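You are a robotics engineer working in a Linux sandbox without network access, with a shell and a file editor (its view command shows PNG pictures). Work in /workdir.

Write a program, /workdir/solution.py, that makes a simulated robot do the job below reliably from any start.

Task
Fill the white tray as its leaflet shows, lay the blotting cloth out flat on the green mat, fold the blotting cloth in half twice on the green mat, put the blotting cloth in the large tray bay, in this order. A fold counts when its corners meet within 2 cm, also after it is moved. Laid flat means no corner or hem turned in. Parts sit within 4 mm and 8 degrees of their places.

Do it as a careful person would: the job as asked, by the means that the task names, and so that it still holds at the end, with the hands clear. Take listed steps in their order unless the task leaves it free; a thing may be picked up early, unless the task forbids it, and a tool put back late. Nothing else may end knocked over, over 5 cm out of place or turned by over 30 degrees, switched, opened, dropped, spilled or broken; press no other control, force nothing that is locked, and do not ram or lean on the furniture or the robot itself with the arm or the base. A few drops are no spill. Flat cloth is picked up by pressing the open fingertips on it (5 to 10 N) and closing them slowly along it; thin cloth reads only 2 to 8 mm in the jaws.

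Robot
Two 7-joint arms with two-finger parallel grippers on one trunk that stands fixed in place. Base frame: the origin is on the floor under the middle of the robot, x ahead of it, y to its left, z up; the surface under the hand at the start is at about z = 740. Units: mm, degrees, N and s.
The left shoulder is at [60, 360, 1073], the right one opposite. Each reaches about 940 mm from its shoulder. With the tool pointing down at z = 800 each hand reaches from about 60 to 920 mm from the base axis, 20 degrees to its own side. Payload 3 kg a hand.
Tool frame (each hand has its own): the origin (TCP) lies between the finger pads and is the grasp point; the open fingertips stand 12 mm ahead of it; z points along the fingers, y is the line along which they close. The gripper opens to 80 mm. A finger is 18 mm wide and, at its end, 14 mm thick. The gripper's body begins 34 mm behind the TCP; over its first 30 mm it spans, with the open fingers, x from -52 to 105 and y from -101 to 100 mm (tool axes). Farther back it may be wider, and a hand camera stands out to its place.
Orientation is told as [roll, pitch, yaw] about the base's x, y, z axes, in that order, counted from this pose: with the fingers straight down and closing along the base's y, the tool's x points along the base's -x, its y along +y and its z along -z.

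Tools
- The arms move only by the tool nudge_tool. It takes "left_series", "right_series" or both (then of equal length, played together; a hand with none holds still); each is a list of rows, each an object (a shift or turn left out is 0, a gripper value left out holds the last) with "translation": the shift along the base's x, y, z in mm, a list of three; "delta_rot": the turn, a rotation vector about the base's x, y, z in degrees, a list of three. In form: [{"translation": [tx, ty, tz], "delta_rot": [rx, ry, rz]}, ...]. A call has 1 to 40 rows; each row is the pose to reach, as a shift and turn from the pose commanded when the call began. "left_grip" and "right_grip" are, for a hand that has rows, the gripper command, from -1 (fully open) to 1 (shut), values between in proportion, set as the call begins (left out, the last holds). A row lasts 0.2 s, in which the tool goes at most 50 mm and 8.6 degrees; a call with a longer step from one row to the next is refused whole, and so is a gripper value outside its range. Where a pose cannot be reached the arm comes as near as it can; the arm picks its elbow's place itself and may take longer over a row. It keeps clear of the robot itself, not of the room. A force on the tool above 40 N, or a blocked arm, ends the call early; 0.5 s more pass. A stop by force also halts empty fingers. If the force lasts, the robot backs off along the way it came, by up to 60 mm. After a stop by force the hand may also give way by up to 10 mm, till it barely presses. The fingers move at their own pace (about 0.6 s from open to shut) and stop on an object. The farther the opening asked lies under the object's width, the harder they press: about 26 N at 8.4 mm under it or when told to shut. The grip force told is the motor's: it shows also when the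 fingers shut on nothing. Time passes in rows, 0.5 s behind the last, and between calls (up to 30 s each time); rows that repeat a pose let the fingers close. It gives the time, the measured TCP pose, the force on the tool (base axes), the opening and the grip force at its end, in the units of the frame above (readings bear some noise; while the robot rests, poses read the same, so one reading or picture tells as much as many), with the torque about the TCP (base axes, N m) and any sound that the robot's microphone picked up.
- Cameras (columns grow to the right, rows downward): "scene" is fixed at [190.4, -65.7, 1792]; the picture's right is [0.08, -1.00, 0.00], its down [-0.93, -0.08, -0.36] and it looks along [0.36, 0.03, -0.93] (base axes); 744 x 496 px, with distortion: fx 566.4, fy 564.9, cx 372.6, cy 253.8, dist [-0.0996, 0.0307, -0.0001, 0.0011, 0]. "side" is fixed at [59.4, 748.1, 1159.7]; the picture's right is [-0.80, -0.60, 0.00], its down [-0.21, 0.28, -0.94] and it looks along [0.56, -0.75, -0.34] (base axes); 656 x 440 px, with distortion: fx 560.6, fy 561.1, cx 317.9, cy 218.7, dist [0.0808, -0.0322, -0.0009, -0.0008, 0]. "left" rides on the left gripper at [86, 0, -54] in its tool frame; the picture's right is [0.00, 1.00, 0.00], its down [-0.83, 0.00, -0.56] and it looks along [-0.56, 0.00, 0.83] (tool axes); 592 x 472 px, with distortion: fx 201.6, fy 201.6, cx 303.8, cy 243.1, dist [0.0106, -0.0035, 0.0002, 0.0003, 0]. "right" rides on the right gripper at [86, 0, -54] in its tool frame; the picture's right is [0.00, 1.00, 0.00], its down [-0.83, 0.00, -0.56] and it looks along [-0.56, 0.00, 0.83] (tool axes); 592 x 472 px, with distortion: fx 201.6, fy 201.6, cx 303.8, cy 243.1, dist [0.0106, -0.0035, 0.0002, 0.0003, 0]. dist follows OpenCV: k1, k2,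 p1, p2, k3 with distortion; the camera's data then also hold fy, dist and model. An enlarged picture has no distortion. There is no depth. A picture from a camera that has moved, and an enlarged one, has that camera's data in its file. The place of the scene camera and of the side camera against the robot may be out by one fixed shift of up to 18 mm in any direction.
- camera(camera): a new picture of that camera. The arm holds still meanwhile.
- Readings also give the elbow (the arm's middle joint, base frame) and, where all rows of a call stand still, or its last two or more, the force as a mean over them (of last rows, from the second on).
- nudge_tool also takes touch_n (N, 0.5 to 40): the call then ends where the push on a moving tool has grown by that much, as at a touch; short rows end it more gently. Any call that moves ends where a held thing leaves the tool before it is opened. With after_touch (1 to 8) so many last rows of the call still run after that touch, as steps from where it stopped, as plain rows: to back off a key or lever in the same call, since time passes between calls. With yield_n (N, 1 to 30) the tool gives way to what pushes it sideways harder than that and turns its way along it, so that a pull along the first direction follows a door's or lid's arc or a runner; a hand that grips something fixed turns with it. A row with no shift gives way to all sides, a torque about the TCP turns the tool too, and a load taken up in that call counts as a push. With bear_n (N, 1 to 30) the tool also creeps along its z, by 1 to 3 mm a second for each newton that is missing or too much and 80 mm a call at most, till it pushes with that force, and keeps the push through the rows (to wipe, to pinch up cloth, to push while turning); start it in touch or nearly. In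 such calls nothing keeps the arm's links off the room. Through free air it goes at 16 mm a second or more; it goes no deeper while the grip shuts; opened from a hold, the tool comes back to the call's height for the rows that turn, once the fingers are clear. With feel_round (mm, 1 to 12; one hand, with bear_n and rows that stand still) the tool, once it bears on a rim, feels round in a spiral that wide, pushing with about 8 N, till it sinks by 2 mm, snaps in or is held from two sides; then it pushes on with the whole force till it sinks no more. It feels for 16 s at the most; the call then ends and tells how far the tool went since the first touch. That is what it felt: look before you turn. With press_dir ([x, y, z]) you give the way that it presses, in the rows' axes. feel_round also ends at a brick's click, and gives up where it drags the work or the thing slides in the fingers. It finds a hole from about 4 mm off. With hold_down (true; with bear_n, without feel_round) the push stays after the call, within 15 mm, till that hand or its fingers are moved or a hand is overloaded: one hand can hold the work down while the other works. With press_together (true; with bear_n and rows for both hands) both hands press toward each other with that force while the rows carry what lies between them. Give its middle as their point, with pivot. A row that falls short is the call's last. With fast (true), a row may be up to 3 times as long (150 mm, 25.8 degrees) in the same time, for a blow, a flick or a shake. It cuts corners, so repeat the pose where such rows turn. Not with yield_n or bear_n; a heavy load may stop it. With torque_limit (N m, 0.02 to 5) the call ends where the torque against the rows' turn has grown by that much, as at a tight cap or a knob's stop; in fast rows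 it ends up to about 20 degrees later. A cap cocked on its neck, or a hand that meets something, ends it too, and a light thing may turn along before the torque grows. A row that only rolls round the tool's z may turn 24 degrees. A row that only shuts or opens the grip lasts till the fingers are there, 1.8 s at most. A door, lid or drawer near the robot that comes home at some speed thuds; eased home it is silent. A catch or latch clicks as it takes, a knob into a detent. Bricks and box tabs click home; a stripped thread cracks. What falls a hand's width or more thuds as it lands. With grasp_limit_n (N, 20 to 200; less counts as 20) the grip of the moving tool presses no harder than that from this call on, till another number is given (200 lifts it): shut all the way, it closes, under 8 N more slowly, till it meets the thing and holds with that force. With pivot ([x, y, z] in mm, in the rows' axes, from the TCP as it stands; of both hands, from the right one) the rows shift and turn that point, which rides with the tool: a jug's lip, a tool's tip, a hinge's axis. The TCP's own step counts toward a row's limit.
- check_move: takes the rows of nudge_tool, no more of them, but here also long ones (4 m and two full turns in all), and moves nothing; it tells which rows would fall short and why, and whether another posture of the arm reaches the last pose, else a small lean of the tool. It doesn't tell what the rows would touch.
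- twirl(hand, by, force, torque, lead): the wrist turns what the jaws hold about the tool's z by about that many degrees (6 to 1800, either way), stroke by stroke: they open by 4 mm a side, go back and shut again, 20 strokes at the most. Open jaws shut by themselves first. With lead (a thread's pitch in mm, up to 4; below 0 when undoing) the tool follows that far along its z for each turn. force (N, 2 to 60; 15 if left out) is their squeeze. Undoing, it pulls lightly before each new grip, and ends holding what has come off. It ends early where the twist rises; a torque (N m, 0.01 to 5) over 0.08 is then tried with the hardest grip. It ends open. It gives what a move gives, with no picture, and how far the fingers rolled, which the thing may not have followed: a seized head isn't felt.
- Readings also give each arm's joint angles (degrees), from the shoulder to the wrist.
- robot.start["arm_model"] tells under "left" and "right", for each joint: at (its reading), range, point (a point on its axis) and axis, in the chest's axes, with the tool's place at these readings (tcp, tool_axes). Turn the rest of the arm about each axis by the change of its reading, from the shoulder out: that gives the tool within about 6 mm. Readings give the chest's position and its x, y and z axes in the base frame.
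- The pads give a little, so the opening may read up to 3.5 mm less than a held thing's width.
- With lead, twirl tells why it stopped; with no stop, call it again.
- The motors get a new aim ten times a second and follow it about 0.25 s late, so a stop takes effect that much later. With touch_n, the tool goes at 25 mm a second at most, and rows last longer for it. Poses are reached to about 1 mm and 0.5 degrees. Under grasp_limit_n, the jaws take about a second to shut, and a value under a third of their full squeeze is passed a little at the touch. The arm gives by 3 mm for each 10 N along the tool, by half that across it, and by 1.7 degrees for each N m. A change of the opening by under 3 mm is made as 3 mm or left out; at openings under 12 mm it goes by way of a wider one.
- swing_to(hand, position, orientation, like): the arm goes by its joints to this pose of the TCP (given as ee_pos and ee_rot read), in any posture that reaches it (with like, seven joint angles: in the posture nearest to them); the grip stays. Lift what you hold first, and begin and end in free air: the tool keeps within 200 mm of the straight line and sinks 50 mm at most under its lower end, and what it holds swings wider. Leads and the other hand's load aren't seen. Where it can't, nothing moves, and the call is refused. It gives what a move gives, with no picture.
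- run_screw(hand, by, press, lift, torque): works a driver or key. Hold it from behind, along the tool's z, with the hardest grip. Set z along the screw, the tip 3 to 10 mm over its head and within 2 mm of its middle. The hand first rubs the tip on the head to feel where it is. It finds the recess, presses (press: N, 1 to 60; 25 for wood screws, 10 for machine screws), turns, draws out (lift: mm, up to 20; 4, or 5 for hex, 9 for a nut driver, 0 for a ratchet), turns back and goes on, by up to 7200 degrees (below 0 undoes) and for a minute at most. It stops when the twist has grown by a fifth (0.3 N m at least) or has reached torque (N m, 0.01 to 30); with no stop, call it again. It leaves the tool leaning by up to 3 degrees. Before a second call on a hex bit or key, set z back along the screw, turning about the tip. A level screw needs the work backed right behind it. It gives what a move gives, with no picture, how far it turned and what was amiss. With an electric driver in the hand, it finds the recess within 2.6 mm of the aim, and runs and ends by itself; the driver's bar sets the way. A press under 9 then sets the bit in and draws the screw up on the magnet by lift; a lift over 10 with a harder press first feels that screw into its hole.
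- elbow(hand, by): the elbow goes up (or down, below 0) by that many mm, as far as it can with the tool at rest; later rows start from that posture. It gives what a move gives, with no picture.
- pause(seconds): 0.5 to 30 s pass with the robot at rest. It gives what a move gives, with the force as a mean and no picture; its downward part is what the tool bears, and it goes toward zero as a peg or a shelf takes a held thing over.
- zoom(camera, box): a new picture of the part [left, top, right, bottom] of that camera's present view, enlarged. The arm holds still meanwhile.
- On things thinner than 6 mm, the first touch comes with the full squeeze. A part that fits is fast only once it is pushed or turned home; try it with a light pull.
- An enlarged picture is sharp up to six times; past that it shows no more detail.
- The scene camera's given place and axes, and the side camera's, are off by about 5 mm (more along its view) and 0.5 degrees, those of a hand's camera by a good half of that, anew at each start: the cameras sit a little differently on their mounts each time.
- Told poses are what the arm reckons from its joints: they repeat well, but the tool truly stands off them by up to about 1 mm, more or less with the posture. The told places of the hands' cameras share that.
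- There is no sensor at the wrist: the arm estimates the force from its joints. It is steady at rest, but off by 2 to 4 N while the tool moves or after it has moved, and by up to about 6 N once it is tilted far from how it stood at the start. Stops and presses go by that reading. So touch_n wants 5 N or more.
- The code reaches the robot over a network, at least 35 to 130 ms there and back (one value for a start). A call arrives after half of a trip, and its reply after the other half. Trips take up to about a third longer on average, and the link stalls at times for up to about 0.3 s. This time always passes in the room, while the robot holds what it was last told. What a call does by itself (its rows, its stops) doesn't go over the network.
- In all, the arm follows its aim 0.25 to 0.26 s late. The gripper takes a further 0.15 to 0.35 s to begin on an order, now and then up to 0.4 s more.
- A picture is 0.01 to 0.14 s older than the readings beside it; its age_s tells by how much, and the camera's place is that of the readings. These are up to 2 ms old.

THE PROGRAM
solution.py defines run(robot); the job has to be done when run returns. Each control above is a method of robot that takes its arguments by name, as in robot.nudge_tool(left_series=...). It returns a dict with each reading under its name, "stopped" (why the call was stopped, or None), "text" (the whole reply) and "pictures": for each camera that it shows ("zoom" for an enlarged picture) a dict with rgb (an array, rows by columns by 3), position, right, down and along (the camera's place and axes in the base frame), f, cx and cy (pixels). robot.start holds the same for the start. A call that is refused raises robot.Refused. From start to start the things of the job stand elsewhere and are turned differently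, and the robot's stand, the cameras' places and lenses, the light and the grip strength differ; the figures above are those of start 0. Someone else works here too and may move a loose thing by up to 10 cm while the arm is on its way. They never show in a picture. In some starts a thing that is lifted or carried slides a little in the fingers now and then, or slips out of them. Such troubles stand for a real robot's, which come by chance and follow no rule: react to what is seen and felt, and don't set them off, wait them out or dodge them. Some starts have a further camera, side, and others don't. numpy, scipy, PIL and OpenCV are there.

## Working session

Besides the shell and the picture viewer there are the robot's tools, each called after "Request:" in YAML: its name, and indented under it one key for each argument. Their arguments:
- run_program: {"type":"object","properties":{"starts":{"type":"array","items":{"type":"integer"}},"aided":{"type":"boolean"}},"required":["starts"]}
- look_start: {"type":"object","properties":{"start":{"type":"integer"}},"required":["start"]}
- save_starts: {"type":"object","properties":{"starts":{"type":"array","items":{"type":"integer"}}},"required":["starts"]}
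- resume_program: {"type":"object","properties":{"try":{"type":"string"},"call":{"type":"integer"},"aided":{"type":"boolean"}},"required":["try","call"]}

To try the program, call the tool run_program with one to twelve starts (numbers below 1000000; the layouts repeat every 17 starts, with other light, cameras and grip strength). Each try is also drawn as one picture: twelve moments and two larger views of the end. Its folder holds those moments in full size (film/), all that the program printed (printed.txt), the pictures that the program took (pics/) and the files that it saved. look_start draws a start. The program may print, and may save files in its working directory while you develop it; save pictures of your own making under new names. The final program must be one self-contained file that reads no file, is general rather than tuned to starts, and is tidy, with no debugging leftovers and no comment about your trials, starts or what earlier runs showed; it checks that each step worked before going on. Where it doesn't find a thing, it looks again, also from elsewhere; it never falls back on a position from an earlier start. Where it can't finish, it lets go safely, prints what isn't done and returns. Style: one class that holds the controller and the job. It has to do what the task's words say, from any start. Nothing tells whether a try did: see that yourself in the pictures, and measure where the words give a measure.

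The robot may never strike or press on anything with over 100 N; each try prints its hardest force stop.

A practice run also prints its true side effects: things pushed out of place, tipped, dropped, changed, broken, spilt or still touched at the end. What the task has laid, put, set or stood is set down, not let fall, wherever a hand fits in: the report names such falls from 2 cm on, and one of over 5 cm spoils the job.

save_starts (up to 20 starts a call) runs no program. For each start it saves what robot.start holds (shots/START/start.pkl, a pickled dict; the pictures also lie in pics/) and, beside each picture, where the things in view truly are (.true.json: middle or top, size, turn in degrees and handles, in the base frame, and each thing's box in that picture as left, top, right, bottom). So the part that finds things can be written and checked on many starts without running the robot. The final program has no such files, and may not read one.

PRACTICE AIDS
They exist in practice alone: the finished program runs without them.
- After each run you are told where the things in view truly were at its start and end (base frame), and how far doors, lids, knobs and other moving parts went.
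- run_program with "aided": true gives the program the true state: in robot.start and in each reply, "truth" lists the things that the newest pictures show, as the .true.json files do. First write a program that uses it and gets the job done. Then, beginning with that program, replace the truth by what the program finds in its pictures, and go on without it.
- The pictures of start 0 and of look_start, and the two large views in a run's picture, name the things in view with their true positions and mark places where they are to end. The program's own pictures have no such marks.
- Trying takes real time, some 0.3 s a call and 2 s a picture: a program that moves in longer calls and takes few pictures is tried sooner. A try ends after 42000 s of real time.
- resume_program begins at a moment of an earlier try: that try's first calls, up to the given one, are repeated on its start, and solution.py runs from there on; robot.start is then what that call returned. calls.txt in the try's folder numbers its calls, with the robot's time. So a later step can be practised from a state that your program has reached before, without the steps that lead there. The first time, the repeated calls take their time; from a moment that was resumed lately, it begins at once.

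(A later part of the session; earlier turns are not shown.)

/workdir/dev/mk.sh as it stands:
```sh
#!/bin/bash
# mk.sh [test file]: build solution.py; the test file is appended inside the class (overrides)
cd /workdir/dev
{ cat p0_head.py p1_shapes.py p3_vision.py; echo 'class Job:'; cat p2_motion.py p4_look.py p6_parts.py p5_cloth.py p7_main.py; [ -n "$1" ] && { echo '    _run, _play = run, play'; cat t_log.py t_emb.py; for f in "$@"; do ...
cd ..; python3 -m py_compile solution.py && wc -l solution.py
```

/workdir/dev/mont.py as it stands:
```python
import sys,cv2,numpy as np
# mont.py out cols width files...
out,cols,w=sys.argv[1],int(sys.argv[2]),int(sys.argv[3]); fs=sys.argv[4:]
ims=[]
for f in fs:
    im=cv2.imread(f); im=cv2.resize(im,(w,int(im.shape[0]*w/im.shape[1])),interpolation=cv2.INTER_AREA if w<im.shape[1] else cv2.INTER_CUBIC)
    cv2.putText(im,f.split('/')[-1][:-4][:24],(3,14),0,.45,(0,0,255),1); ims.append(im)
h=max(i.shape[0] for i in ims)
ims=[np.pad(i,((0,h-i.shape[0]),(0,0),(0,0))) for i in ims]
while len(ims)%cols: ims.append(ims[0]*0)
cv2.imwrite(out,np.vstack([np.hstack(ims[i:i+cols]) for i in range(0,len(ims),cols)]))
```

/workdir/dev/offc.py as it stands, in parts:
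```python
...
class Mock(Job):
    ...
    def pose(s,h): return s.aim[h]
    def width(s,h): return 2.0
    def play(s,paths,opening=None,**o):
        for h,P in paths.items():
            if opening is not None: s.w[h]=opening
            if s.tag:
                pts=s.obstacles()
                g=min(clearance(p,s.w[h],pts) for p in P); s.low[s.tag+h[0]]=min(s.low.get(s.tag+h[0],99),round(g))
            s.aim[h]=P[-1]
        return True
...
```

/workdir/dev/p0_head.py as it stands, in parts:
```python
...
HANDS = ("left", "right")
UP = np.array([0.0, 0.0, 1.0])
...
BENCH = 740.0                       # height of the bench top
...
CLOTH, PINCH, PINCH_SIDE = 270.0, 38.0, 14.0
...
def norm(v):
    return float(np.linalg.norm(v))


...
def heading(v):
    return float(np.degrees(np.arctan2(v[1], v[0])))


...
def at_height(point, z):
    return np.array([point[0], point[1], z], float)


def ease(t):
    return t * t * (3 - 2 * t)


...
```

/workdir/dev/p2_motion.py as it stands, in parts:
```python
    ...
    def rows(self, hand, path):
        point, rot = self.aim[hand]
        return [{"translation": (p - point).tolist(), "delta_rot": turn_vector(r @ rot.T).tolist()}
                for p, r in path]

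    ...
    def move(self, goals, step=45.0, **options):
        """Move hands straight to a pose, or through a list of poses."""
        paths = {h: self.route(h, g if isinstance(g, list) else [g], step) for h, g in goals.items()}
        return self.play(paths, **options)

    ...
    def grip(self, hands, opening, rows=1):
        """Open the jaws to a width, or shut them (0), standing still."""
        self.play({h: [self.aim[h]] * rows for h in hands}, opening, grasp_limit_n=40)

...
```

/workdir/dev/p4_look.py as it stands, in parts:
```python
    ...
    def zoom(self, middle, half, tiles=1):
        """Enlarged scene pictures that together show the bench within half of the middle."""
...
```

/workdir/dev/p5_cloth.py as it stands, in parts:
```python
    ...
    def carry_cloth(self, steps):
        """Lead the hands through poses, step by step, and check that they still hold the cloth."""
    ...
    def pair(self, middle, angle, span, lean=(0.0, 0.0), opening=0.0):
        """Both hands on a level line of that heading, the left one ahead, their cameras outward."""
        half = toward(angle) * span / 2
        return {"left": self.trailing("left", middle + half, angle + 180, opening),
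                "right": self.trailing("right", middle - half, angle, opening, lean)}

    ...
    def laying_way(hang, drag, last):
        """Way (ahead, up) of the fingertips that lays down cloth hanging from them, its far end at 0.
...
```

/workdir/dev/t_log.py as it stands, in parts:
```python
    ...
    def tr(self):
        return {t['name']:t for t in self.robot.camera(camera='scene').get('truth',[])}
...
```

View /tmp/a.png

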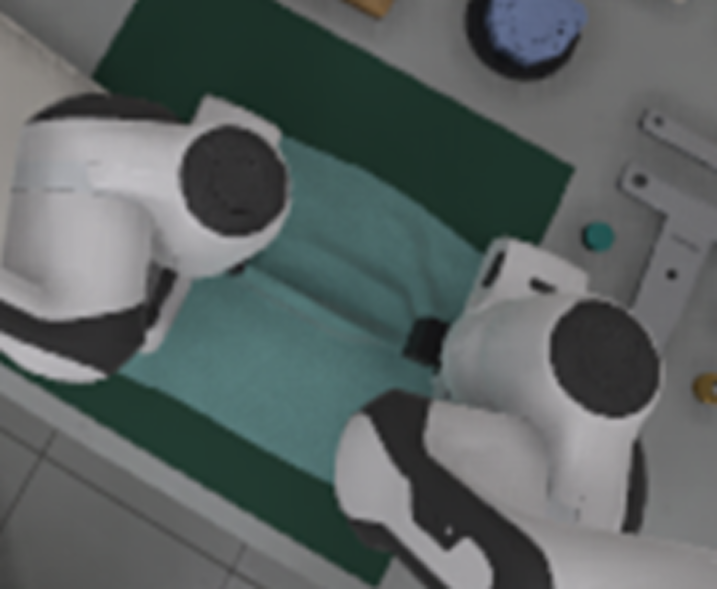

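```bash
cd /workdir && cat > dev/t_s2.py <<'E'
    def run(self):
        np.set_printoptions(suppress=True,precision=1,linewidth=200)
        def log(tag):
            t=self.tr().get('blotting cloth')
            print(tag,self.state['time_s'],[(self.width(h),round(self.pose(h)[0][2]-BENCH,1),self.state[h+'_wrist_force'],self.state[h+'_ee_rot']) for h in HANDS],t and t['own_corners'],self.state.get('stopped'))
        log('0')
        self.grip(HANDS,0); log('1'); print(self.state['text'][:600])
        self.grip(HANDS,0); log('2')
        for h in HANDS: self.robot.camera(camera=h)
E
bash dev/mk.sh dev/t_s2.py
```

```text
1552 solution.py
```

Request:
resume_program:
  try: "runs/057_start12"
  call: 76
  aided: true

```text
start 12: the program ran to its end; ended at 170 s after 7 calls; force stops 0; side effects: bu cloth is still touched; picture: runs/058_start12/film.png
truly, at the start (base frame, mm): build-up tray middle [508.0, 62.0, 752.0], turned 163.0 degrees; welled mixing plate middle [711.0, 270.0, 747.0], turned 176.0 degrees; rinsing cup middle [763.0, 403.0, 765.0], turned -57.0 degrees; build-up brush middle [771.0, 117.0, 763.0], turned -108.0 degrees; blotting cloth middle [500.0, 361.0, 743.0], its own corners [[359.0, 408.0, 741.0], [371.0, 277.0, 741.0], [625.0, 253.0, 741.0], [578.0, 286.0, 752.0]], 60% lying open; green mat top [555.0, -205.0, 740.0], turned -90.0 degrees; large tray bay top [492.0, 10.0, 744.0], turned 163.0 degrees; incisor section middle [801.0, -136.0, 763.0], turned -90.0 degrees; premolar die middle [800.0, -94.0, 760.0], turned -90.0 degrees; molar die middle [800.0, -178.0, 760.0], turned -90.0 degrees; premolar section middle [800.0, -53.0, 762.0], turned -90.0 degrees; single molar section middle [845.0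, -136.0, 762.0], turned -90.0 degrees; canine die middle [845.0, -94.0, 760.0], turned -90.0 degrees; canine section middle [845.0, -178.0, 763.0], turned -90.0 degrees; double molar section middle [845.0, -52.0, 762.0], turned -90.0 degrees; die rack middle [845.0, -115.0, 753.0], turned -90.0 degrees
truly, at the end (base frame, mm): build-up tray middle [508.0, 80.0, 752.0], turned 173.0 degrees; welled mixing plate middle [711.0, 270.0, 747.0], turned 176.0 degrees; rinsing cup middle [763.0, 403.0, 765.0], turned -57.0 degrees; build-up brush middle [771.0, 117.0, 763.0], turned -108.0 degrees; blotting cloth middle [530.0, -257.0, 742.0], its own corners [[427.0, -404.0, 741.0], [645.0, -389.0, 742.0], [639.0, -111.0, 741.0], [401.0, -134.0, 746.0]], 86% lying open; green mat top [555.0, -205.0, 740.0], turned -90.0 degrees; large tray bay top [502.0, 27.0, 744.0], turned 173.0 degrees; ball nut middle [635.0, -443.0, 752.0], turned -90.0 degrees; joint cover middle [702.0, -443.0, 747.0], turned -90.0 degrees; upper articulator frame middle [697.0, -510.0, 745.0], turned -90.0 degrees; ball nut middle [635.0, -577.0, 752.0], turned -90.0 degrees; joint cover middle [702.0, -577.0, 747.0], turned -90.0 degrees; incisor section middle [801.0, -136.0, 763.0], turned -90.0 degrees; premolar die middle [800.0, -94.0, 760.0], turned -90.0 degrees; molar die middle [800.0, -178.0, 760.0], turned -90.0 degrees; premolar section middle [800.0, -53.0, 762.0], turned -90.0 degrees
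0 162.5 [(37.8, np.float64(12.7), [1.2, 0.4, 7.9], [0.0, -0.1, -84.0]), (38.2, np.float64(13.5), [-3.8, 0.2, 11.3], [-0.1, 0.2, 95.7])] [[406.0, -400.0, 741.0], [677.0, -381.0, 742.0], [650.0, -106.0, 741.0], [384.0, -135.0, 747.0]] None
1 168.2 [(2.2, np.float64(12.7), [0.1, -1.0, 8.1], [0.1, -0.3, -84.4]), (2.5, np.float64(13.6), [0.4, -0.1, 10.1], [-0.1, -0.2, 95.8])] [[427.0, -404.0, 741.0], [645.0, -389.0, 742.0], [639.0, -111.0, 741.0], [401.0, -134.0, 746.0]] None
time_s: 168.2
left_ee_pos: [520.1, -130.3, 752.7]
left_ee_rot: [0.1, -0.3, -84.4]
left_wrist_force: [0.1, -1.0, 8.1]
left_mean force: [0.28, -0.94, 8.24]
left_ft_torque: [0.09, 0.12, -0.17]
left_width: 2.2
left_finger_force: 7.1
left_joint angles: [21.8, 53.6, 28.0, 93.9, -34.8, 41.1, -17.6]
left_elbow: [322.0, 213.0, 1202.3]
right_ee_pos: [546.2, -376.4, 753.6]
right_ee_rot: [-0.1, -0.2, 95.8]
right_wrist_force: [0.4, -0.1, 10.1]
right_mean force: [0.01, -0.34, 10.3]
right_ft_torque: [-0.14, -0.13, -0.16]
right_width: 2.5
right_finger_force: 3.4
right_joint angles: [-21.4, 29.9, 15.1, 136.0, 
2 169.2 [(2.2, np.float64(12.7), [0.1, -1.0, 8.0], [0.1, -0.3, -84.4]), (2.5, np.float64(13.6), [0.4, -0.1, 10.1], [-0.1, -0.2, 95.8])] [[427.0, -404.0, 741.0], [645.0, -389.0, 742.0], [639.0, -111.0, 741.0], [401.0, -134.0, 746.0]] None
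```

```bash
cd /workdir && ls runs/058_start12/pics; python3 dev/mont.py /tmp/a.png 2 900 runs/058_start12/pics/*_left.png runs/058_start12/pics/*_right.png
```

```text
099_scene.json
099_scene.png
101_scene.json
101_scene.png
103_scene.json
103_scene.png
104_left.json
104_left.png
105_right.json
105_right.png
```

View /tmp/a.png

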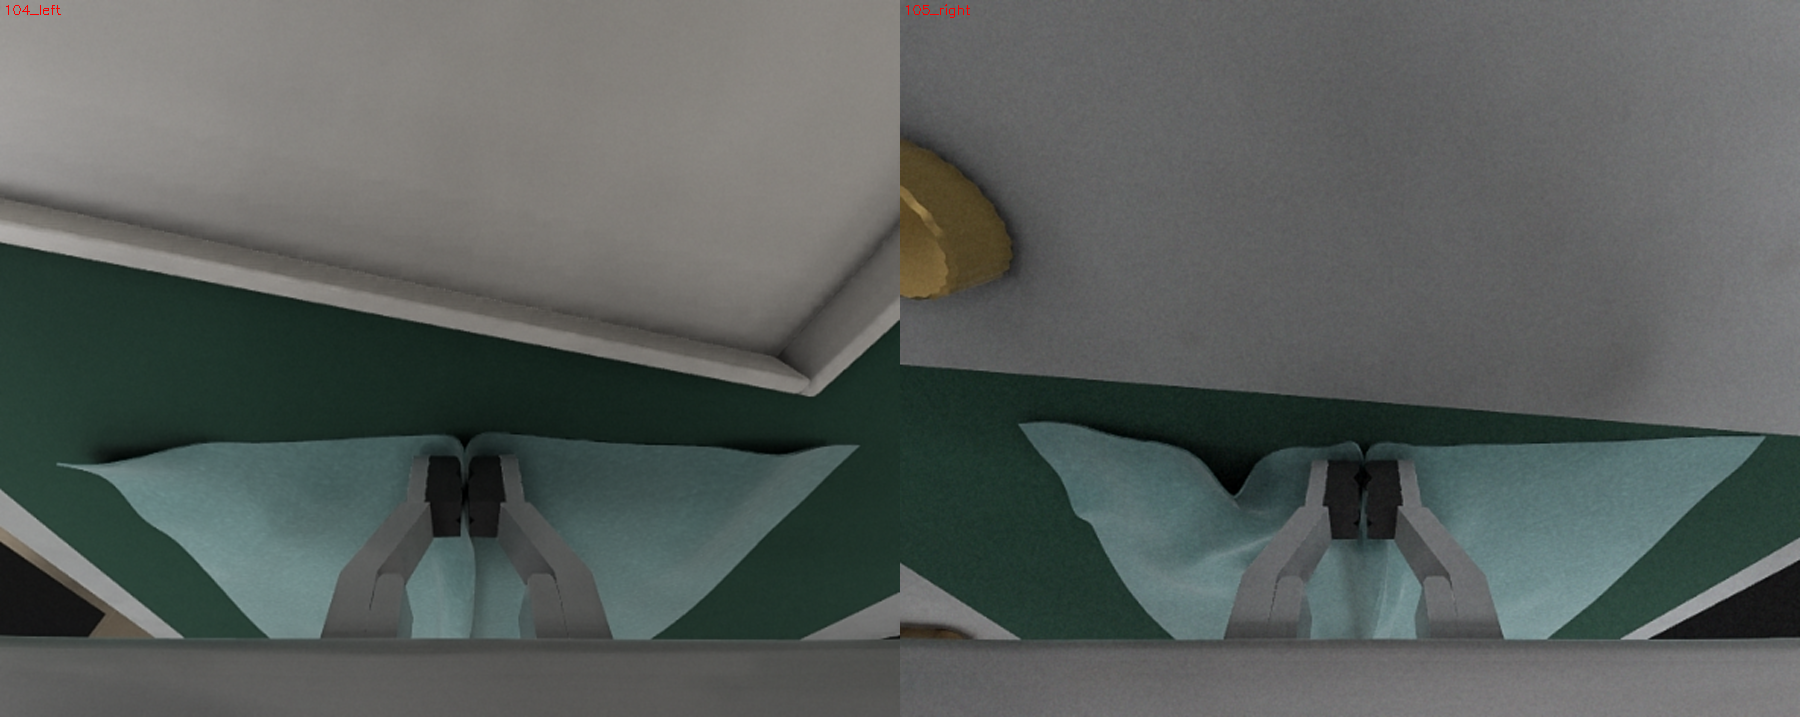

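```bash
cd /workdir && cat > dev/t_s2.py <<'E'
    def run(self):
        np.set_printoptions(suppress=True,precision=1,linewidth=200)
        def log(tag):
            t=self.tr().get('blotting cloth')
            print(tag,self.state['time_s'],[self.width(h) for h in HANDS],t and t['own_corners'],self.state.get('stopped'))
        for o in (26,14,0):
            self.play({h:[self.aim[h]] for h in HANDS},o); log(o)
        for h in HANDS: self.robot.camera(camera=h)
E
bash dev/mk.sh dev/t_s2.py
```

```text
1551 solution.py
```

Request:
resume_program:
  try: "runs/057_start12"
  call: 76
  aided: true

```text
start 12: the program ran to its end; ended at 172 s after 8 calls; force stops 0; side effects: bu cloth is still touched; picture: runs/059_start12/film.png
truly, at the start (base frame, mm): build-up tray middle [508.0, 62.0, 752.0], turned 163.0 degrees; welled mixing plate middle [711.0, 270.0, 747.0], turned 176.0 degrees; rinsing cup middle [763.0, 403.0, 765.0], turned -57.0 degrees; build-up brush middle [771.0, 117.0, 763.0], turned -108.0 degrees; blotting cloth middle [500.0, 361.0, 743.0], its own corners [[359.0, 408.0, 741.0], [371.0, 277.0, 741.0], [625.0, 253.0, 741.0], [578.0, 286.0, 752.0]], 60% lying open; green mat top [555.0, -205.0, 740.0], turned -90.0 degrees; large tray bay top [492.0, 10.0, 744.0], turned 163.0 degrees; incisor section middle [801.0, -136.0, 763.0], turned -90.0 degrees; premolar die middle [800.0, -94.0, 760.0], turned -90.0 degrees; molar die middle [800.0, -178.0, 760.0], turned -90.0 degrees; premolar section middle [800.0, -53.0, 762.0], turned -90.0 degrees; single molar section middle [845.0, -136.0, 762.0], turned -90.0 degrees; canine die middle [845.0, -94.0, 760.0], turned -90.0 degrees; canine section middle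 [845.0, -178.0, 763.0], turned -90.0 degrees; double molar section middle [845.0, -52.0, 762.0], turned -90.0 degrees; die rack middle [845.0, -115.0, 753.0], turned -90.0 degrees
truly, at the end (base frame, mm): build-up tray middle [508.0, 80.0, 752.0], turned 173.0 degrees; welled mixing plate middle [711.0, 270.0, 747.0], turned 176.0 degrees; rinsing cup middle [763.0, 403.0, 765.0], turned -57.0 degrees; build-up brush middle [771.0, 117.0, 763.0], turned -108.0 degrees; blotting cloth middle [530.0, -256.0, 742.0], its own corners [[425.0, -404.0, 741.0], [655.0, -386.0, 743.0], [637.0, -109.0, 741.0], [400.0, -133.0, 746.0]], 87% lying open; green mat top [555.0, -205.0, 740.0], turned -90.0 degrees; large tray bay top [502.0, 27.0, 744.0], turned 173.0 degrees; ball nut middle [635.0, -443.0, 752.0], turned -90.0 degrees; joint cover middle [702.0, -443.0, 747.0], turned -90.0 degrees; upper articulator frame middle [697.0, -510.0, 745.0], turned -90.0 degrees; ball nut middle [635.0, -577.0, 752.0], turned -90.0 degrees; joint cover middle [702.0, -577.0, 747.0], turned -90.0 degrees; incisor section middle [801.0, -136.0, 763.0], turned -90.0 degrees; premolar die middle [800.0, -94.0, 760.0], turned -90.0 degrees; molar die middle [800.0, -178.0, 760.0], turned -90.0 degrees; premolar section middle [800.0, -53.0, 762.0], turned -90.0 degrees
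26 163.9 [25.6, 25.6] [[413.0, -401.0, 741.0], [673.0, -382.0, 742.0], [647.0, -106.0, 741.0], [390.0, -134.0, 747.0]] None
14 165.4 [13.0, 13.7] [[420.0, -403.0, 741.0], [667.0, -384.0, 742.0], [642.0, -107.0, 741.0], [395.0, -134.0, 746.0]] None
0 171.2 [2.2, 5.4] [[425.0, -404.0, 741.0], [655.0, -386.0, 743.0], [637.0, -109.0, 741.0], [400.0, -133.0, 746.0]] None
```

```bash
cd /workdir && sed -i 's/self.play({h:\[self.aim\[h\]\] for h in HANDS},o); log(o)/self.play({h:[self.aim[h]] for h in HANDS},o,grasp_limit_n=200); log(o)/' dev/t_s2.py && sed -i 's/        for h in HANDS: self.robot.camera(camera=h)/        self.play({h:[self.aim[h]]*3 for h in HANDS}); log("e"); print([self.state[h+"_finger_force"] for h in HANDS])\n        for h in HANDS: self.robot.camera(camera=h)/' dev/t_s2.py && bash dev/mk.sh dev/t_s2.py
```

```text
1552 solution.py
```

Request:
resume_program:
  try: "runs/057_start12"
  call: 76
  aided: true

```text
start 12: the program ran to its end; ended at 173 s after 10 calls; force stops 0; side effects: bu cloth is still touched; picture: runs/060_start12/film.png
truly, at the start (base frame, mm): build-up tray middle [508.0, 62.0, 752.0], turned 163.0 degrees; welled mixing plate middle [711.0, 270.0, 747.0], turned 176.0 degrees; rinsing cup middle [763.0, 403.0, 765.0], turned -57.0 degrees; build-up brush middle [771.0, 117.0, 763.0], turned -108.0 degrees; blotting cloth middle [500.0, 361.0, 743.0], its own corners [[359.0, 408.0, 741.0], [371.0, 277.0, 741.0], [625.0, 253.0, 741.0], [578.0, 286.0, 752.0]], 60% lying open; green mat top [555.0, -205.0, 740.0], turned -90.0 degrees; large tray bay top [492.0, 10.0, 744.0], turned 163.0 degrees; incisor section middle [801.0, -136.0, 763.0], turned -90.0 degrees; premolar die middle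 [800.0, -94.0, 760.0], turned -90.0 degrees; molar die middle [800.0, -178.0, 760.0], turned -90.0 degrees; premolar section middle [800.0, -53.0, 762.0], turned -90.0 degrees; single molar section middle [845.0, -136.0, 762.0], turned -90.0 degrees; canine die middle [845.0, -94.0, 760.0], turned -90.0 degrees; canine section middle [845.0, -178.0, 763.0], turned -90.0 degrees; double molar section middle [845.0, -52.0, 762.0], turned -90.0 degrees; die rack middle [845.0, -115.0, 753.0], turned -90.0 degrees
truly, at the end (base frame, mm): build-up tray middle [508.0, 80.0, 752.0], turned 173.0 degrees; welled mixing plate middle [711.0, 270.0, 747.0], turned 176.0 degrees; rinsing cup middle [763.0, 403.0, 765.0], turned -57.0 degrees; build-up brush middle [771.0, 117.0, 763.0], turned -108.0 degrees; blotting cloth middle [530.0, -256.0, 742.0], its own corners [[425.0, -404.0, 741.0], [655.0, -386.0, 743.0], [637.0, -109.0, 741.0], [400.0, -133.0, 746.0]], 87% lying open; green mat top [555.0, -205.0, 740.0], turned -90.0 degrees; large tray bay top [502.0, 27.0, 744.0], turned 173.0 degrees; ball nut middle [635.0, -443.0, 752.0], turned -90.0 degrees; joint cover middle [702.0, -443.0, 747.0], turned -90.0 degrees; upper articulator frame middle [697.0, -510.0, 745.0], turned -90.0 degrees; ball nut middle [635.0, -577.0, 752.0], turned -90.0 degrees; joint cover middle [702.0, -577.0, 747.0], turned -90.0 degrees; incisor section middle [801.0, -136.0, 763.0], turned -90.0 degrees; premolar die middle [800.0, -94.0, 760.0], turned -90.0 degrees; molar die middle [800.0, -178.0, 760.0], turned -90.0 degrees; premolar section middle [800.0, -53.0, 762.0], turned -90.0 degrees
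26 163.9 [25.6, 25.6] [[413.0, -401.0, 741.0], [673.0, -382.0, 742.0], [647.0, -106.0, 741.0], [390.0, -134.0, 747.0]] None
14 165.4 [13.0, 13.7] [[420.0, -403.0, 741.0], [667.0, -384.0, 742.0], [642.0, -107.0, 741.0], [395.0, -134.0, 746.0]] None
0 171.2 [2.2, 5.4] [[425.0, -404.0, 741.0], [655.0, -386.0, 743.0], [637.0, -109.0, 741.0], [400.0, -133.0, 746.0]] None
e 172.5 [2.2, 5.4] [[425.0, -404.0, 741.0], [655.0, -386.0, 743.0], [637.0, -109.0, 741.0], [400.0, -133.0, 746.0]] None
[23.3, 4.8]
```

```bash
cd /workdir && python3 dev/mont.py /tmp/a.png 2 700 runs/059_start12/pics/*_right.png runs/060_start12/pics/*_right.png
```

```text
(no output)
```

View /tmp/a.png

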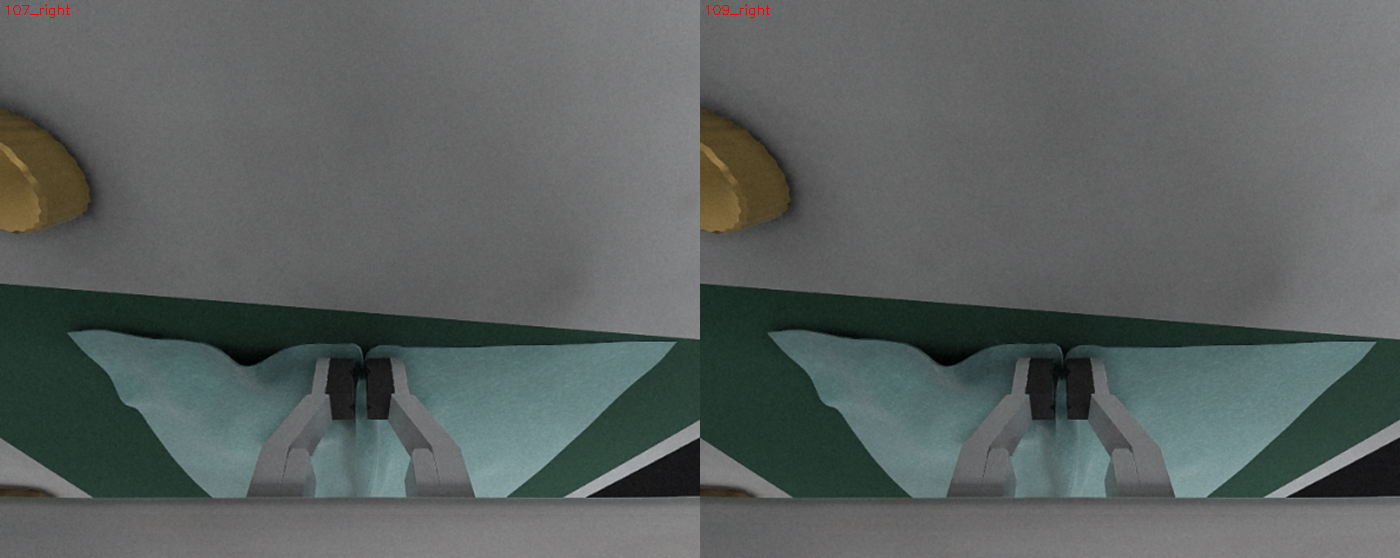

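```bash
cd /workdir
cat > dev/t_s2.py <<'E'
    def run(self):
        np.set_printoptions(suppress=True,precision=1,linewidth=200)
        def log(tag,pic=True):
            r=self.robot.camera(camera='right'); t={t['name']:t for t in r.get('truth',[])}.get('blotting cloth') or self.tr().get('blotting cloth')
            print(tag,self.state['time_s'],[self.width(h) for h in HANDS],self.pose('right')[0],t and t['own_corners'],self.state.get('stopped'))
            if pic: self.robot.zoom(camera='side',box=[150,120,600,420])
        self.aim={h:(self.aim[h][0]-UP*3.5,self.aim[h][1]) for h in HANDS}
        self.grip(HANDS,0); self.grip(HANDS,0)
        l,r=(at_height(self.aim[h][0],BENCH) for h in HANDS)
        angle,middle,span=heading(l-r),(l+r)/2,norm(l-r)
        hang,ahead,place,square=(CLOTH-PINCH)/2,np.array([1.,0,0]),np.array([425,-255,BENCH]),90
        way = [place + ahead * s + UP * z for s, z in self.laying_way(hang, 20, 9) + [(hang + 10, 6)]]
        rise = way[0] - middle
        self.carry_cloth([self.pair(middle + rise * [k ** 3, k ** 3, k] + UP * 6 * (1 - k), angle + (square - angle) * k ** 3, span) for k in ease(np.arange(1, 15) / 14)])
        log('top')
        self.carry_cloth([self.pair(point, square, span) for point in way[:6]]); log('touch')
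        self.carry_cloth([self.pair(point, square, span) for point in way[6:12]]); log('mid')
        self.carry_cloth([self.pair(point, square, span) for point in way[12:]]); log('end')
E
bash dev/mk.sh dev/t_s2.py
```

```text
1561 solution.py
```

Request:
resume_program:
  try: "runs/057_start12"
  call: 76
  aided: true

```text
start 12: the program ran to its end; ended at 179 s after 14 calls; force stops 0; side effects: bu cloth is still touched; picture: runs/061_start12/film.png
truly, at the start (base frame, mm): build-up tray middle [508.0, 62.0, 752.0], turned 163.0 degrees; welled mixing plate middle [711.0, 270.0, 747.0], turned 176.0 degrees; rinsing cup middle [763.0, 403.0, 765.0], turned -57.0 degrees; build-up brush middle [771.0, 117.0, 763.0], turned -108.0 degrees; blotting cloth middle [500.0, 361.0, 743.0], its own corners [[359.0, 408.0, 741.0], [371.0, 277.0, 741.0], [625.0, 253.0, 741.0], [578.0, 286.0, 752.0]], 60% lying open; green mat top [555.0, -205.0, 740.0], turned -90.0 degrees; large tray bay top [492.0, 10.0, 744.0], turned 163.0 degrees; incisor section middle [801.0, -136.0, 763.0], turned -90.0 degrees; premolar die middle [800.0, -94.0, 760.0], turned -90.0 degrees; molar die middle [800.0, -178.0, 760.0], turned -90.0 degrees; premolar section middle [800.0, -53.0, 762.0], turned -90.0 degrees; single molar section middle [845.0, -136.0, 762.0], turned -90.0 degrees; canine die middle [845.0, -94.0, 760.0], turned -90.0 degrees; canine section middle [845.0, -178.0, 763.0], turned -90.0 degrees; double molar section middle [845.0, -52.0, 762.0], turned -90.0 degrees; die rack middle [845.0, -115.0, 753.0], turned -90.0 degrees
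truly, at the end (base frame, mm): build-up tray middle [508.0, 80.0, 752.0], turned 173.0 degrees; welled mixing plate middle [711.0, 270.0, 747.0], turned 176.0 degrees; rinsing cup middle [763.0, 403.0, 765.0], turned -57.0 degrees; build-up brush middle [771.0, 117.0, 763.0], turned -108.0 degrees; blotting cloth middle [495.0, -260.0, 743.0], its own corners [[429.0, -396.0, 741.0], [450.0, -406.0, 741.0], [430.0, -129.0, 741.0], [428.0, -123.0, 744.0]], 48% lying open; green mat top [555.0, -205.0, 740.0], turned -90.0 degrees; large tray bay top [502.0, 27.0, 744.0], turned 173.0 degrees; ball nut middle [635.0, -443.0, 752.0], turned -90.0 degrees; joint cover middle [702.0, -443.0, 747.0], turned -90.0 degrees; upper articulator frame middle [697.0, -510.0, 745.0], turned -90.0 degrees; ball nut middle [635.0, -577.0, 752.0], turned -90.0 degrees; incisor section middle [801.0, -136.0, 763.0], turned -90.0 degrees; joint cover middle [702.0, -577.0, 747.0], turned -90.0 degrees; premolar die middle [800.0, -94.0, 760.0], turned -90.0 degrees; molar die middle [800.0, -178.0, 760.0], turned -90.0 degrees; premolar section middle [800.0, -53.0, 762.0], turned -90.0 degrees
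top 172.3 [2.2, 2.2] [ 387.1 -379.4  918.3] [[388.0, -396.0, 785.0], [388.0, -397.0, 799.0], [393.0, -130.0, 779.0], [389.0, -129.0, 781.0]] None
touch 174.4 [2.2, 2.2] [ 429.9 -379.   863.1] [[412.0, -397.0, 741.0], [432.0, -396.0, 743.0], [416.0, -130.0, 741.0], [404.0, -128.0, 741.0]] None
mid 176.4 [2.2, 2.2] [ 495.1 -378.7  806.1] [[408.0, -396.0, 742.0], [438.0, -400.0, 741.0], [416.0, -131.0, 741.0], [398.0, -128.0, 744.0]] None
end 178.5 [2.2, 2.2] [ 550.2 -378.6  756.8] [[429.0, -396.0, 741.0], [450.0, -406.0, 741.0], [430.0, -129.0, 741.0], [428.0, -123.0, 744.0]] None
```

```bash
cd /workdir && python3 dev/mont.py /tmp/a.png 4 480 runs/061_start12/pics/*_right.png runs/061_start12/pics/*_zoom.png
```

```text
(no output)
```

View /tmp/a.png

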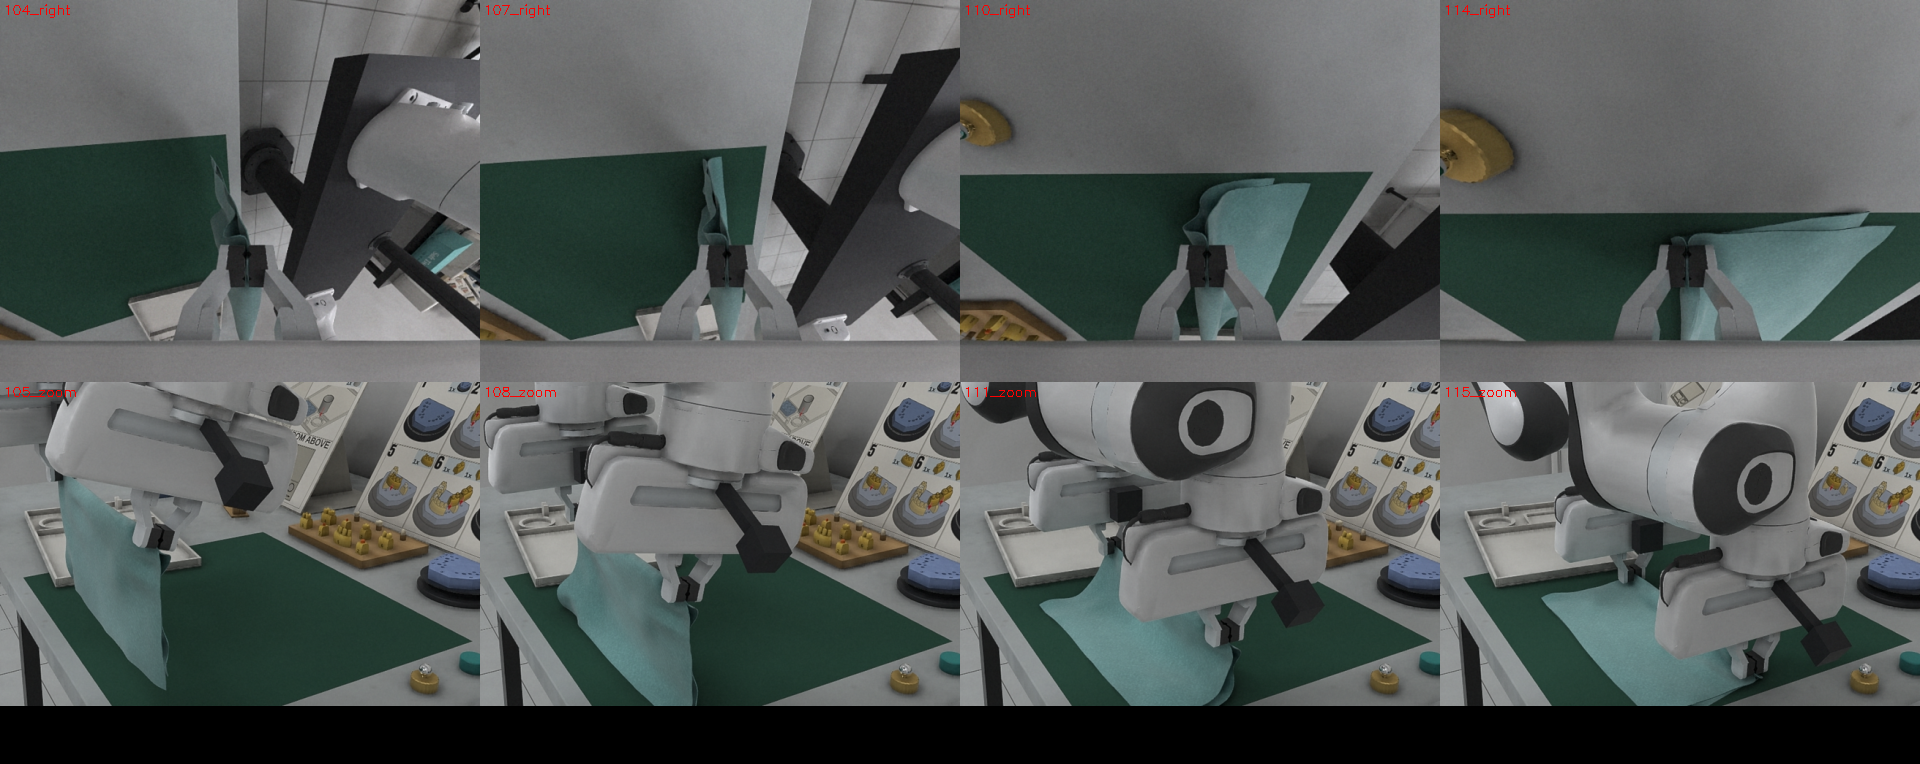

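```bash
cd /workdir && python3 - <<'E'
p=open('dev/t_s2.py').read()
i=p.index("        log('top')")
p=p[:i]+'''        log('top',0)
        for d in (-24,0,8,0):
            self.move(self.pair(way[0],square,span+d),10); log(d,0)
        self.robot.camera(camera='right')
        for amp in (25,45):
            P=[self.pair(way[0]+UP*z,square,span) for z in (amp,amp,0,0,amp,amp,0,0,0)]
            self.state=self.robot.nudge_tool(**{h+'_series':self.rows(h,[p[h] for p in P]) for h in HANDS},fast=True); log('shake',0)
'''
open('dev/t_s2.py','w').write(p)
E
bash dev/mk.sh dev/t_s2.py
```

```text
1564 solution.py
```

Request:
resume_program:
  try: "runs/057_start12"
  call: 76
  aided: true

```text
start 12: the program ran to its end; ended at 183 s after 17 calls; force stops 0; side effects: bu cloth is still touched; picture: runs/062_start12/film.png
truly, at the start (base frame, mm): build-up tray middle [508.0, 62.0, 752.0], turned 163.0 degrees; welled mixing plate middle [711.0, 270.0, 747.0], turned 176.0 degrees; rinsing cup middle [763.0, 403.0, 765.0], turned -57.0 degrees; build-up brush middle [771.0, 117.0, 763.0], turned -108.0 degrees; blotting cloth middle [500.0, 361.0, 743.0], its own corners [[359.0, 408.0, 741.0], [371.0, 277.0, 741.0], [625.0, 253.0, 741.0], [578.0, 286.0, 752.0]], 60% lying open; green mat top [555.0, -205.0, 740.0], turned -90.0 degrees; large tray bay top [492.0, 10.0, 744.0], turned 163.0 degrees; incisor section middle [801.0, -136.0, 763.0], turned -90.0 degrees; premolar die middle [800.0, -94.0, 760.0], turned -90.0 degrees; molar die middle [800.0, -178.0, 760.0], turned -90.0 degrees; premolar section middle [800.0, -53.0, 762.0], turned -90.0 degrees; single molar section middle [845.0, -136.0, 762.0], turned -90.0 degrees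; canine die middle [845.0, -94.0, 760.0], turned -90.0 degrees; canine section middle [845.0, -178.0, 763.0], turned -90.0 degrees; double molar section middle [845.0, -52.0, 762.0], turned -90.0 degrees; die rack middle [845.0, -115.0, 753.0], turned -90.0 degrees
truly, at the end (base frame, mm): build-up tray middle [508.0, 80.0, 752.0], turned 173.0 degrees; welled mixing plate middle [711.0, 270.0, 747.0], turned 176.0 degrees; rinsing cup middle [763.0, 403.0, 765.0], turned -57.0 degrees; build-up brush middle [771.0, 117.0, 763.0], turned -108.0 degrees; blotting cloth middle [384.0, -259.0, 847.0], its own corners [[390.0, -395.0, 785.0], [393.0, -399.0, 799.0], [390.0, -126.0, 779.0], [386.0, -127.0, 780.0]], 11% lying open; green mat top [555.0, -205.0, 740.0], turned -90.0 degrees; large tray bay top [502.0, 27.0, 744.0], turned 173.0 degrees; ball nut middle [635.0, -443.0, 752.0], turned -90.0 degrees; ball nut middle [635.0, -577.0, 752.0], turned -90.0 degrees; joint cover middle [702.0, -443.0, 747.0], turned -90.0 degrees; upper articulator frame middle [697.0, -510.0, 745.0], turned -90.0 degrees; joint cover middle [702.0, -577.0, 747.0], turned -90.0 degrees; incisor section middle [801.0, -136.0, 763.0], turned -90.0 degrees; premolar die middle [800.0, -94.0, 760.0], turned -90.0 degrees; molar die middle [800.0, -178.0, 760.0], turned -90.0 degrees; premolar section middle [800.0, -53.0, 762.0], turned -90.0 degrees
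top 173.1 [2.2, 2.2] [ 387.7 -378.7  918.7] [[383.0, -395.0, 785.0], [384.0, -397.0, 799.0], [392.0, -130.0, 779.0], [389.0, -129.0, 781.0]] None
-24 174.4 [2.2, 2.2] [ 388.6 -367.4  918.9] [[384.0, -396.0, 786.0], [384.0, -390.0, 802.0], [384.0, -133.0, 778.0], [380.0, -131.0, 780.0]] None
0 175.5 [2.2, 2.2] [ 388.5 -379.2  918.5] [[383.0, -396.0, 785.0], [385.0, -398.0, 799.0], [391.0, -130.0, 779.0], [388.0, -128.0, 781.0]] None
8 176.4 [2.2, 2.2] [ 388.3 -382.5  918.2] [[393.0, -395.0, 787.0], [395.0, -399.0, 797.0], [393.0, -125.0, 782.0], [388.0, -127.0, 781.0]] None
0 177.4 [2.2, 2.2] [ 388.9 -378.8  918.4] [[392.0, -394.0, 785.0], [395.0, -399.0, 798.0], [390.0, -126.0, 779.0], [386.0, -127.0, 780.0]] None
shake 180.0 [2.2, 2.2] [ 388.4 -378.5  918.6] [[389.0, -394.0, 785.0], [392.0, -399.0, 799.0], [391.0, -125.0, 779.0], [387.0, -126.0, 780.0]] None
shake 182.5 [2.2, 2.2] [ 388.2 -379.2  918.9] [[391.0, -395.0, 785.0], [393.0, -399.0, 799.0], [391.0, -126.0, 779.0], [387.0, -127.0, 781.0]] None
```

```bash
cd /workdir && cat > dev/t_s2.py <<'E'
    def run(self):
        np.set_printoptions(suppress=True,precision=1,linewidth=200)
        def log(tag):
            t=self.tr().get('blotting cloth')
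            print(tag,self.state['time_s'],[(self.width(h),self.state[h+'_finger_force']) for h in HANDS],t and t['own_corners'],self.state.get('stopped'))
        self.play({h:[(self.aim[h][0]+UP*0.3,self.aim[h][1])] for h in HANDS},0); log(0)
        for i in range(3):
            self.play({h:[self.aim[h]] for h in HANDS}); log(i)
        self.grip(HANDS,0); log('g')
        for h in HANDS: self.robot.camera(camera=h)
E
bash dev/mk.sh dev/t_s2.py
```

```text
1553 solution.py
```

Request:
resume_program:
  try: "runs/057_start12"
  call: 76
  aided: true

```text
start 12: the program ran to its end; ended at 172 s after 12 calls; force stops 0; side effects: bu cloth is still touched; picture: runs/063_start12/film.png
truly, at the start (base frame, mm): build-up tray middle [508.0, 62.0, 752.0], turned 163.0 degrees; welled mixing plate middle [711.0, 270.0, 747.0], turned 176.0 degrees; rinsing cup middle [763.0, 403.0, 765.0], turned -57.0 degrees; build-up brush middle [771.0, 117.0, 763.0], turned -108.0 degrees; blotting cloth middle [500.0, 361.0, 743.0], its own corners [[359.0, 408.0, 741.0], [371.0, 277.0, 741.0], [625.0, 253.0, 741.0], [578.0, 286.0, 752.0]], 60% lying open; green mat top [555.0, -205.0, 740.0], turned -90.0 degrees; large tray bay top [492.0, 10.0, 744.0], turned 163.0 degrees; incisor section middle [801.0, -136.0, 763.0], turned -90.0 degrees; premolar die middle [800.0, -94.0, 760.0], turned -90.0 degrees; molar die middle [800.0, -178.0, 760.0], turned -90.0 degrees; premolar section middle [800.0, -53.0, 762.0], turned -90.0 degrees; single molar section middle [845.0, -136.0, 762.0], turned -90.0 degrees; canine die middle [845.0, -94.0, 760.0], turned -90.0 degrees; canine section middle [845.0, -178.0, 763.0], turned -90.0 degrees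; double molar section middle [845.0, -52.0, 762.0], turned -90.0 degrees; die rack middle [845.0, -115.0, 753.0], turned -90.0 degrees
truly, at the end (base frame, mm): build-up tray middle [508.0, 80.0, 752.0], turned 173.0 degrees; welled mixing plate middle [711.0, 270.0, 747.0], turned 176.0 degrees; rinsing cup middle [763.0, 403.0, 765.0], turned -57.0 degrees; build-up brush middle [771.0, 117.0, 763.0], turned -108.0 degrees; blotting cloth middle [530.0, -256.0, 742.0], its own corners [[426.0, -404.0, 741.0], [647.0, -388.0, 742.0], [639.0, -110.0, 741.0], [401.0, -133.0, 746.0]], 87% lying open; green mat top [555.0, -205.0, 740.0], turned -90.0 degrees; large tray bay top [502.0, 27.0, 744.0], turned 173.0 degrees; ball nut middle [635.0, -443.0, 752.0], turned -90.0 degrees; joint cover middle [702.0, -443.0, 747.0], turned -90.0 degrees; upper articulator frame middle [697.0, -510.0, 745.0], turned -90.0 degrees; ball nut middle [635.0, -577.0, 752.0], turned -90.0 degrees; joint cover middle [702.0, -577.0, 747.0], turned -90.0 degrees; incisor section middle [801.0, -136.0, 763.0], turned -90.0 degrees; premolar die middle [800.0, -94.0, 760.0], turned -90.0 degrees; molar die middle [800.0, -178.0, 760.0], turned -90.0 degrees; premolar section middle [800.0, -53.0, 762.0], turned -90.0 degrees
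0 168.1 [(2.2, 5.8), (2.9, 4.9)] [[426.0, -404.0, 741.0], [647.0, -388.0, 742.0], [639.0, -110.0, 741.0], [401.0, -133.0, 746.0]] None
0 169.0 [(2.2, 7.1), (2.9, 4.5)] [[426.0, -404.0, 741.0], [647.0, -388.0, 742.0], [639.0, -110.0, 741.0], [401.0, -133.0, 746.0]] None
1 170.0 [(2.2, 6.6), (2.9, 5.0)] [[426.0, -404.0, 741.0], [647.0, -388.0, 742.0], [639.0, -110.0, 741.0], [401.0, -133.0, 746.0]] None
2 170.9 [(2.2, 7.1), (2.9, 4.5)] [[426.0, -404.0, 741.0], [647.0, -388.0, 742.0], [639.0, -110.0, 741.0], [401.0, -133.0, 746.0]] None
g 171.9 [(2.2, 6.1), (2.9, 5.5)] [[426.0, -404.0, 741.0], [647.0, -388.0, 742.0], [639.0, -110.0, 741.0], [401.0, -133.0, 746.0]] None
```

```bash
cd /workdir && cat > dev/t_s2.py <<'E'
    def run(self):
        np.set_printoptions(suppress=True,precision=1,linewidth=200)
        def log(tag):
            t=self.tr().get('blotting cloth')
            print(tag,self.state['time_s'],[(self.width(h),self.state[h+'_finger_force']) for h in HANDS],t and t['own_corners'],self.state.get('stopped'))
        for h in HANDS:
            self.play({h:[(self.aim[h][0]+UP*0.2,self.aim[h][1])]},38,grasp_limit_n=200); print(self.state['text'][-200:].replace('\n',' | ')[-120:])
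        log('l')
        self.play({h:[self.aim[h]] for h in HANDS},0); log(0)
        self.play({h:[self.aim[h]] for h in HANDS}); log(1)
        for h in HANDS: self.robot.camera(camera=h)
E
bash dev/mk.sh dev/t_s2.py
```

```text
1554 solution.py
```

Request:
resume_program:
  try: "runs/057_start12"
  call: 76
  aided: true

```text
start 12: the program ran to its end; ended at 171 s after 9 calls; force stops 0; side effects: bu cloth is still touched; picture: runs/064_start12/film.png
truly, at the start (base frame, mm): build-up tray middle [508.0, 62.0, 752.0], turned 163.0 degrees; welled mixing plate middle [711.0, 270.0, 747.0], turned 176.0 degrees; rinsing cup middle [763.0, 403.0, 765.0], turned -57.0 degrees; build-up brush middle [771.0, 117.0, 763.0], turned -108.0 degrees; blotting cloth middle [500.0, 361.0, 743.0], its own corners [[359.0, 408.0, 741.0], [371.0, 277.0, 741.0], [625.0, 253.0, 741.0], [578.0, 286.0, 752.0]], 60% lying open; green mat top [555.0, -205.0, 740.0], turned -90.0 degrees; large tray bay top [492.0, 10.0, 744.0], turned 163.0 degrees; incisor section middle [801.0, -136.0, 763.0], turned -90.0 degrees; premolar die middle [800.0, -94.0, 760.0], turned -90.0 degrees; molar die middle [800.0, -178.0, 760.0], turned -90.0 degrees; premolar section middle [800.0, -53.0, 762.0], turned -90.0 degrees; single molar section middle [845.0, -136.0, 762.0], turned -90.0 degrees; canine die middle [845.0, -94.0, 760.0], turned -90.0 degrees; canine section middle [845.0, -178.0, 763.0], turned -90.0 degrees; double molar section middle [845.0, -52.0, 762.0], turned -90.0 degrees; die rack middle [845.0, -115.0, 753.0], turned -90.0 degrees
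truly, at the end (base frame, mm): build-up tray middle [508.0, 80.0, 752.0], turned 173.0 degrees; welled mixing plate middle [711.0, 270.0, 747.0], turned 176.0 degrees; rinsing cup middle [763.0, 403.0, 765.0], turned -57.0 degrees; build-up brush middle [771.0, 117.0, 763.0], turned -108.0 degrees; blotting cloth middle [530.0, -256.0, 742.0], its own corners [[426.0, -404.0, 741.0], [647.0, -388.0, 742.0], [639.0, -110.0, 741.0], [401.0, -133.0, 746.0]], 87% lying open; green mat top [555.0, -205.0, 740.0], turned -90.0 degrees; large tray bay top [502.0, 27.0, 744.0], turned 173.0 degrees; ball nut middle [635.0, -443.0, 752.0], turned -90.0 degrees; joint cover middle [702.0, -443.0, 747.0], turned -90.0 degrees; upper articulator frame middle [697.0, -510.0, 745.0], turned -90.0 degrees; ball nut middle [635.0, -577.0, 752.0], turned -90.0 degrees; joint cover middle [702.0, -577.0, 747.0], turned -90.0 degrees; incisor section middle [801.0, -136.0, 763.0], turned -90.0 degrees; premolar die middle [800.0, -94.0, 760.0], turned -90.0 degrees; molar die middle [800.0, -178.0, 760.0], turned -90.0 degrees; premolar section middle [800.0, -53.0, 762.0], turned -90.0 degrees
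0] | chest position: [-0.3, 0.1, 1073.1] | chest axes: [[1.0, 0.0, 0.0004], [0.0, 1.0, -0.0002], [-0.0004, 0.0002, 1.0]]
0] | chest position: [-0.3, 0.1, 1073.1] | chest axes: [[1.0, 0.0, 0.0004], [0.0, 1.0, -0.0002], [-0.0004, 0.0002, 1.0]]
l 164.1 [(37.8, 0.2), (38.2, 0.1)] [[406.0, -400.0, 741.0], [677.0, -381.0, 742.0], [650.0, -106.0, 741.0], [384.0, -135.0, 747.0]] None
0 169.8 [(2.2, 7.1), (2.9, 5.1)] [[426.0, -404.0, 741.0], [647.0, -388.0, 742.0], [639.0, -110.0, 741.0], [401.0, -133.0, 746.0]] None
1 170.8 [(2.2, 7.1), (2.9, 4.5)] [[426.0, -404.0, 741.0], [647.0, -388.0, 742.0], [639.0, -110.0, 741.0], [401.0, -133.0, 746.0]] None
```

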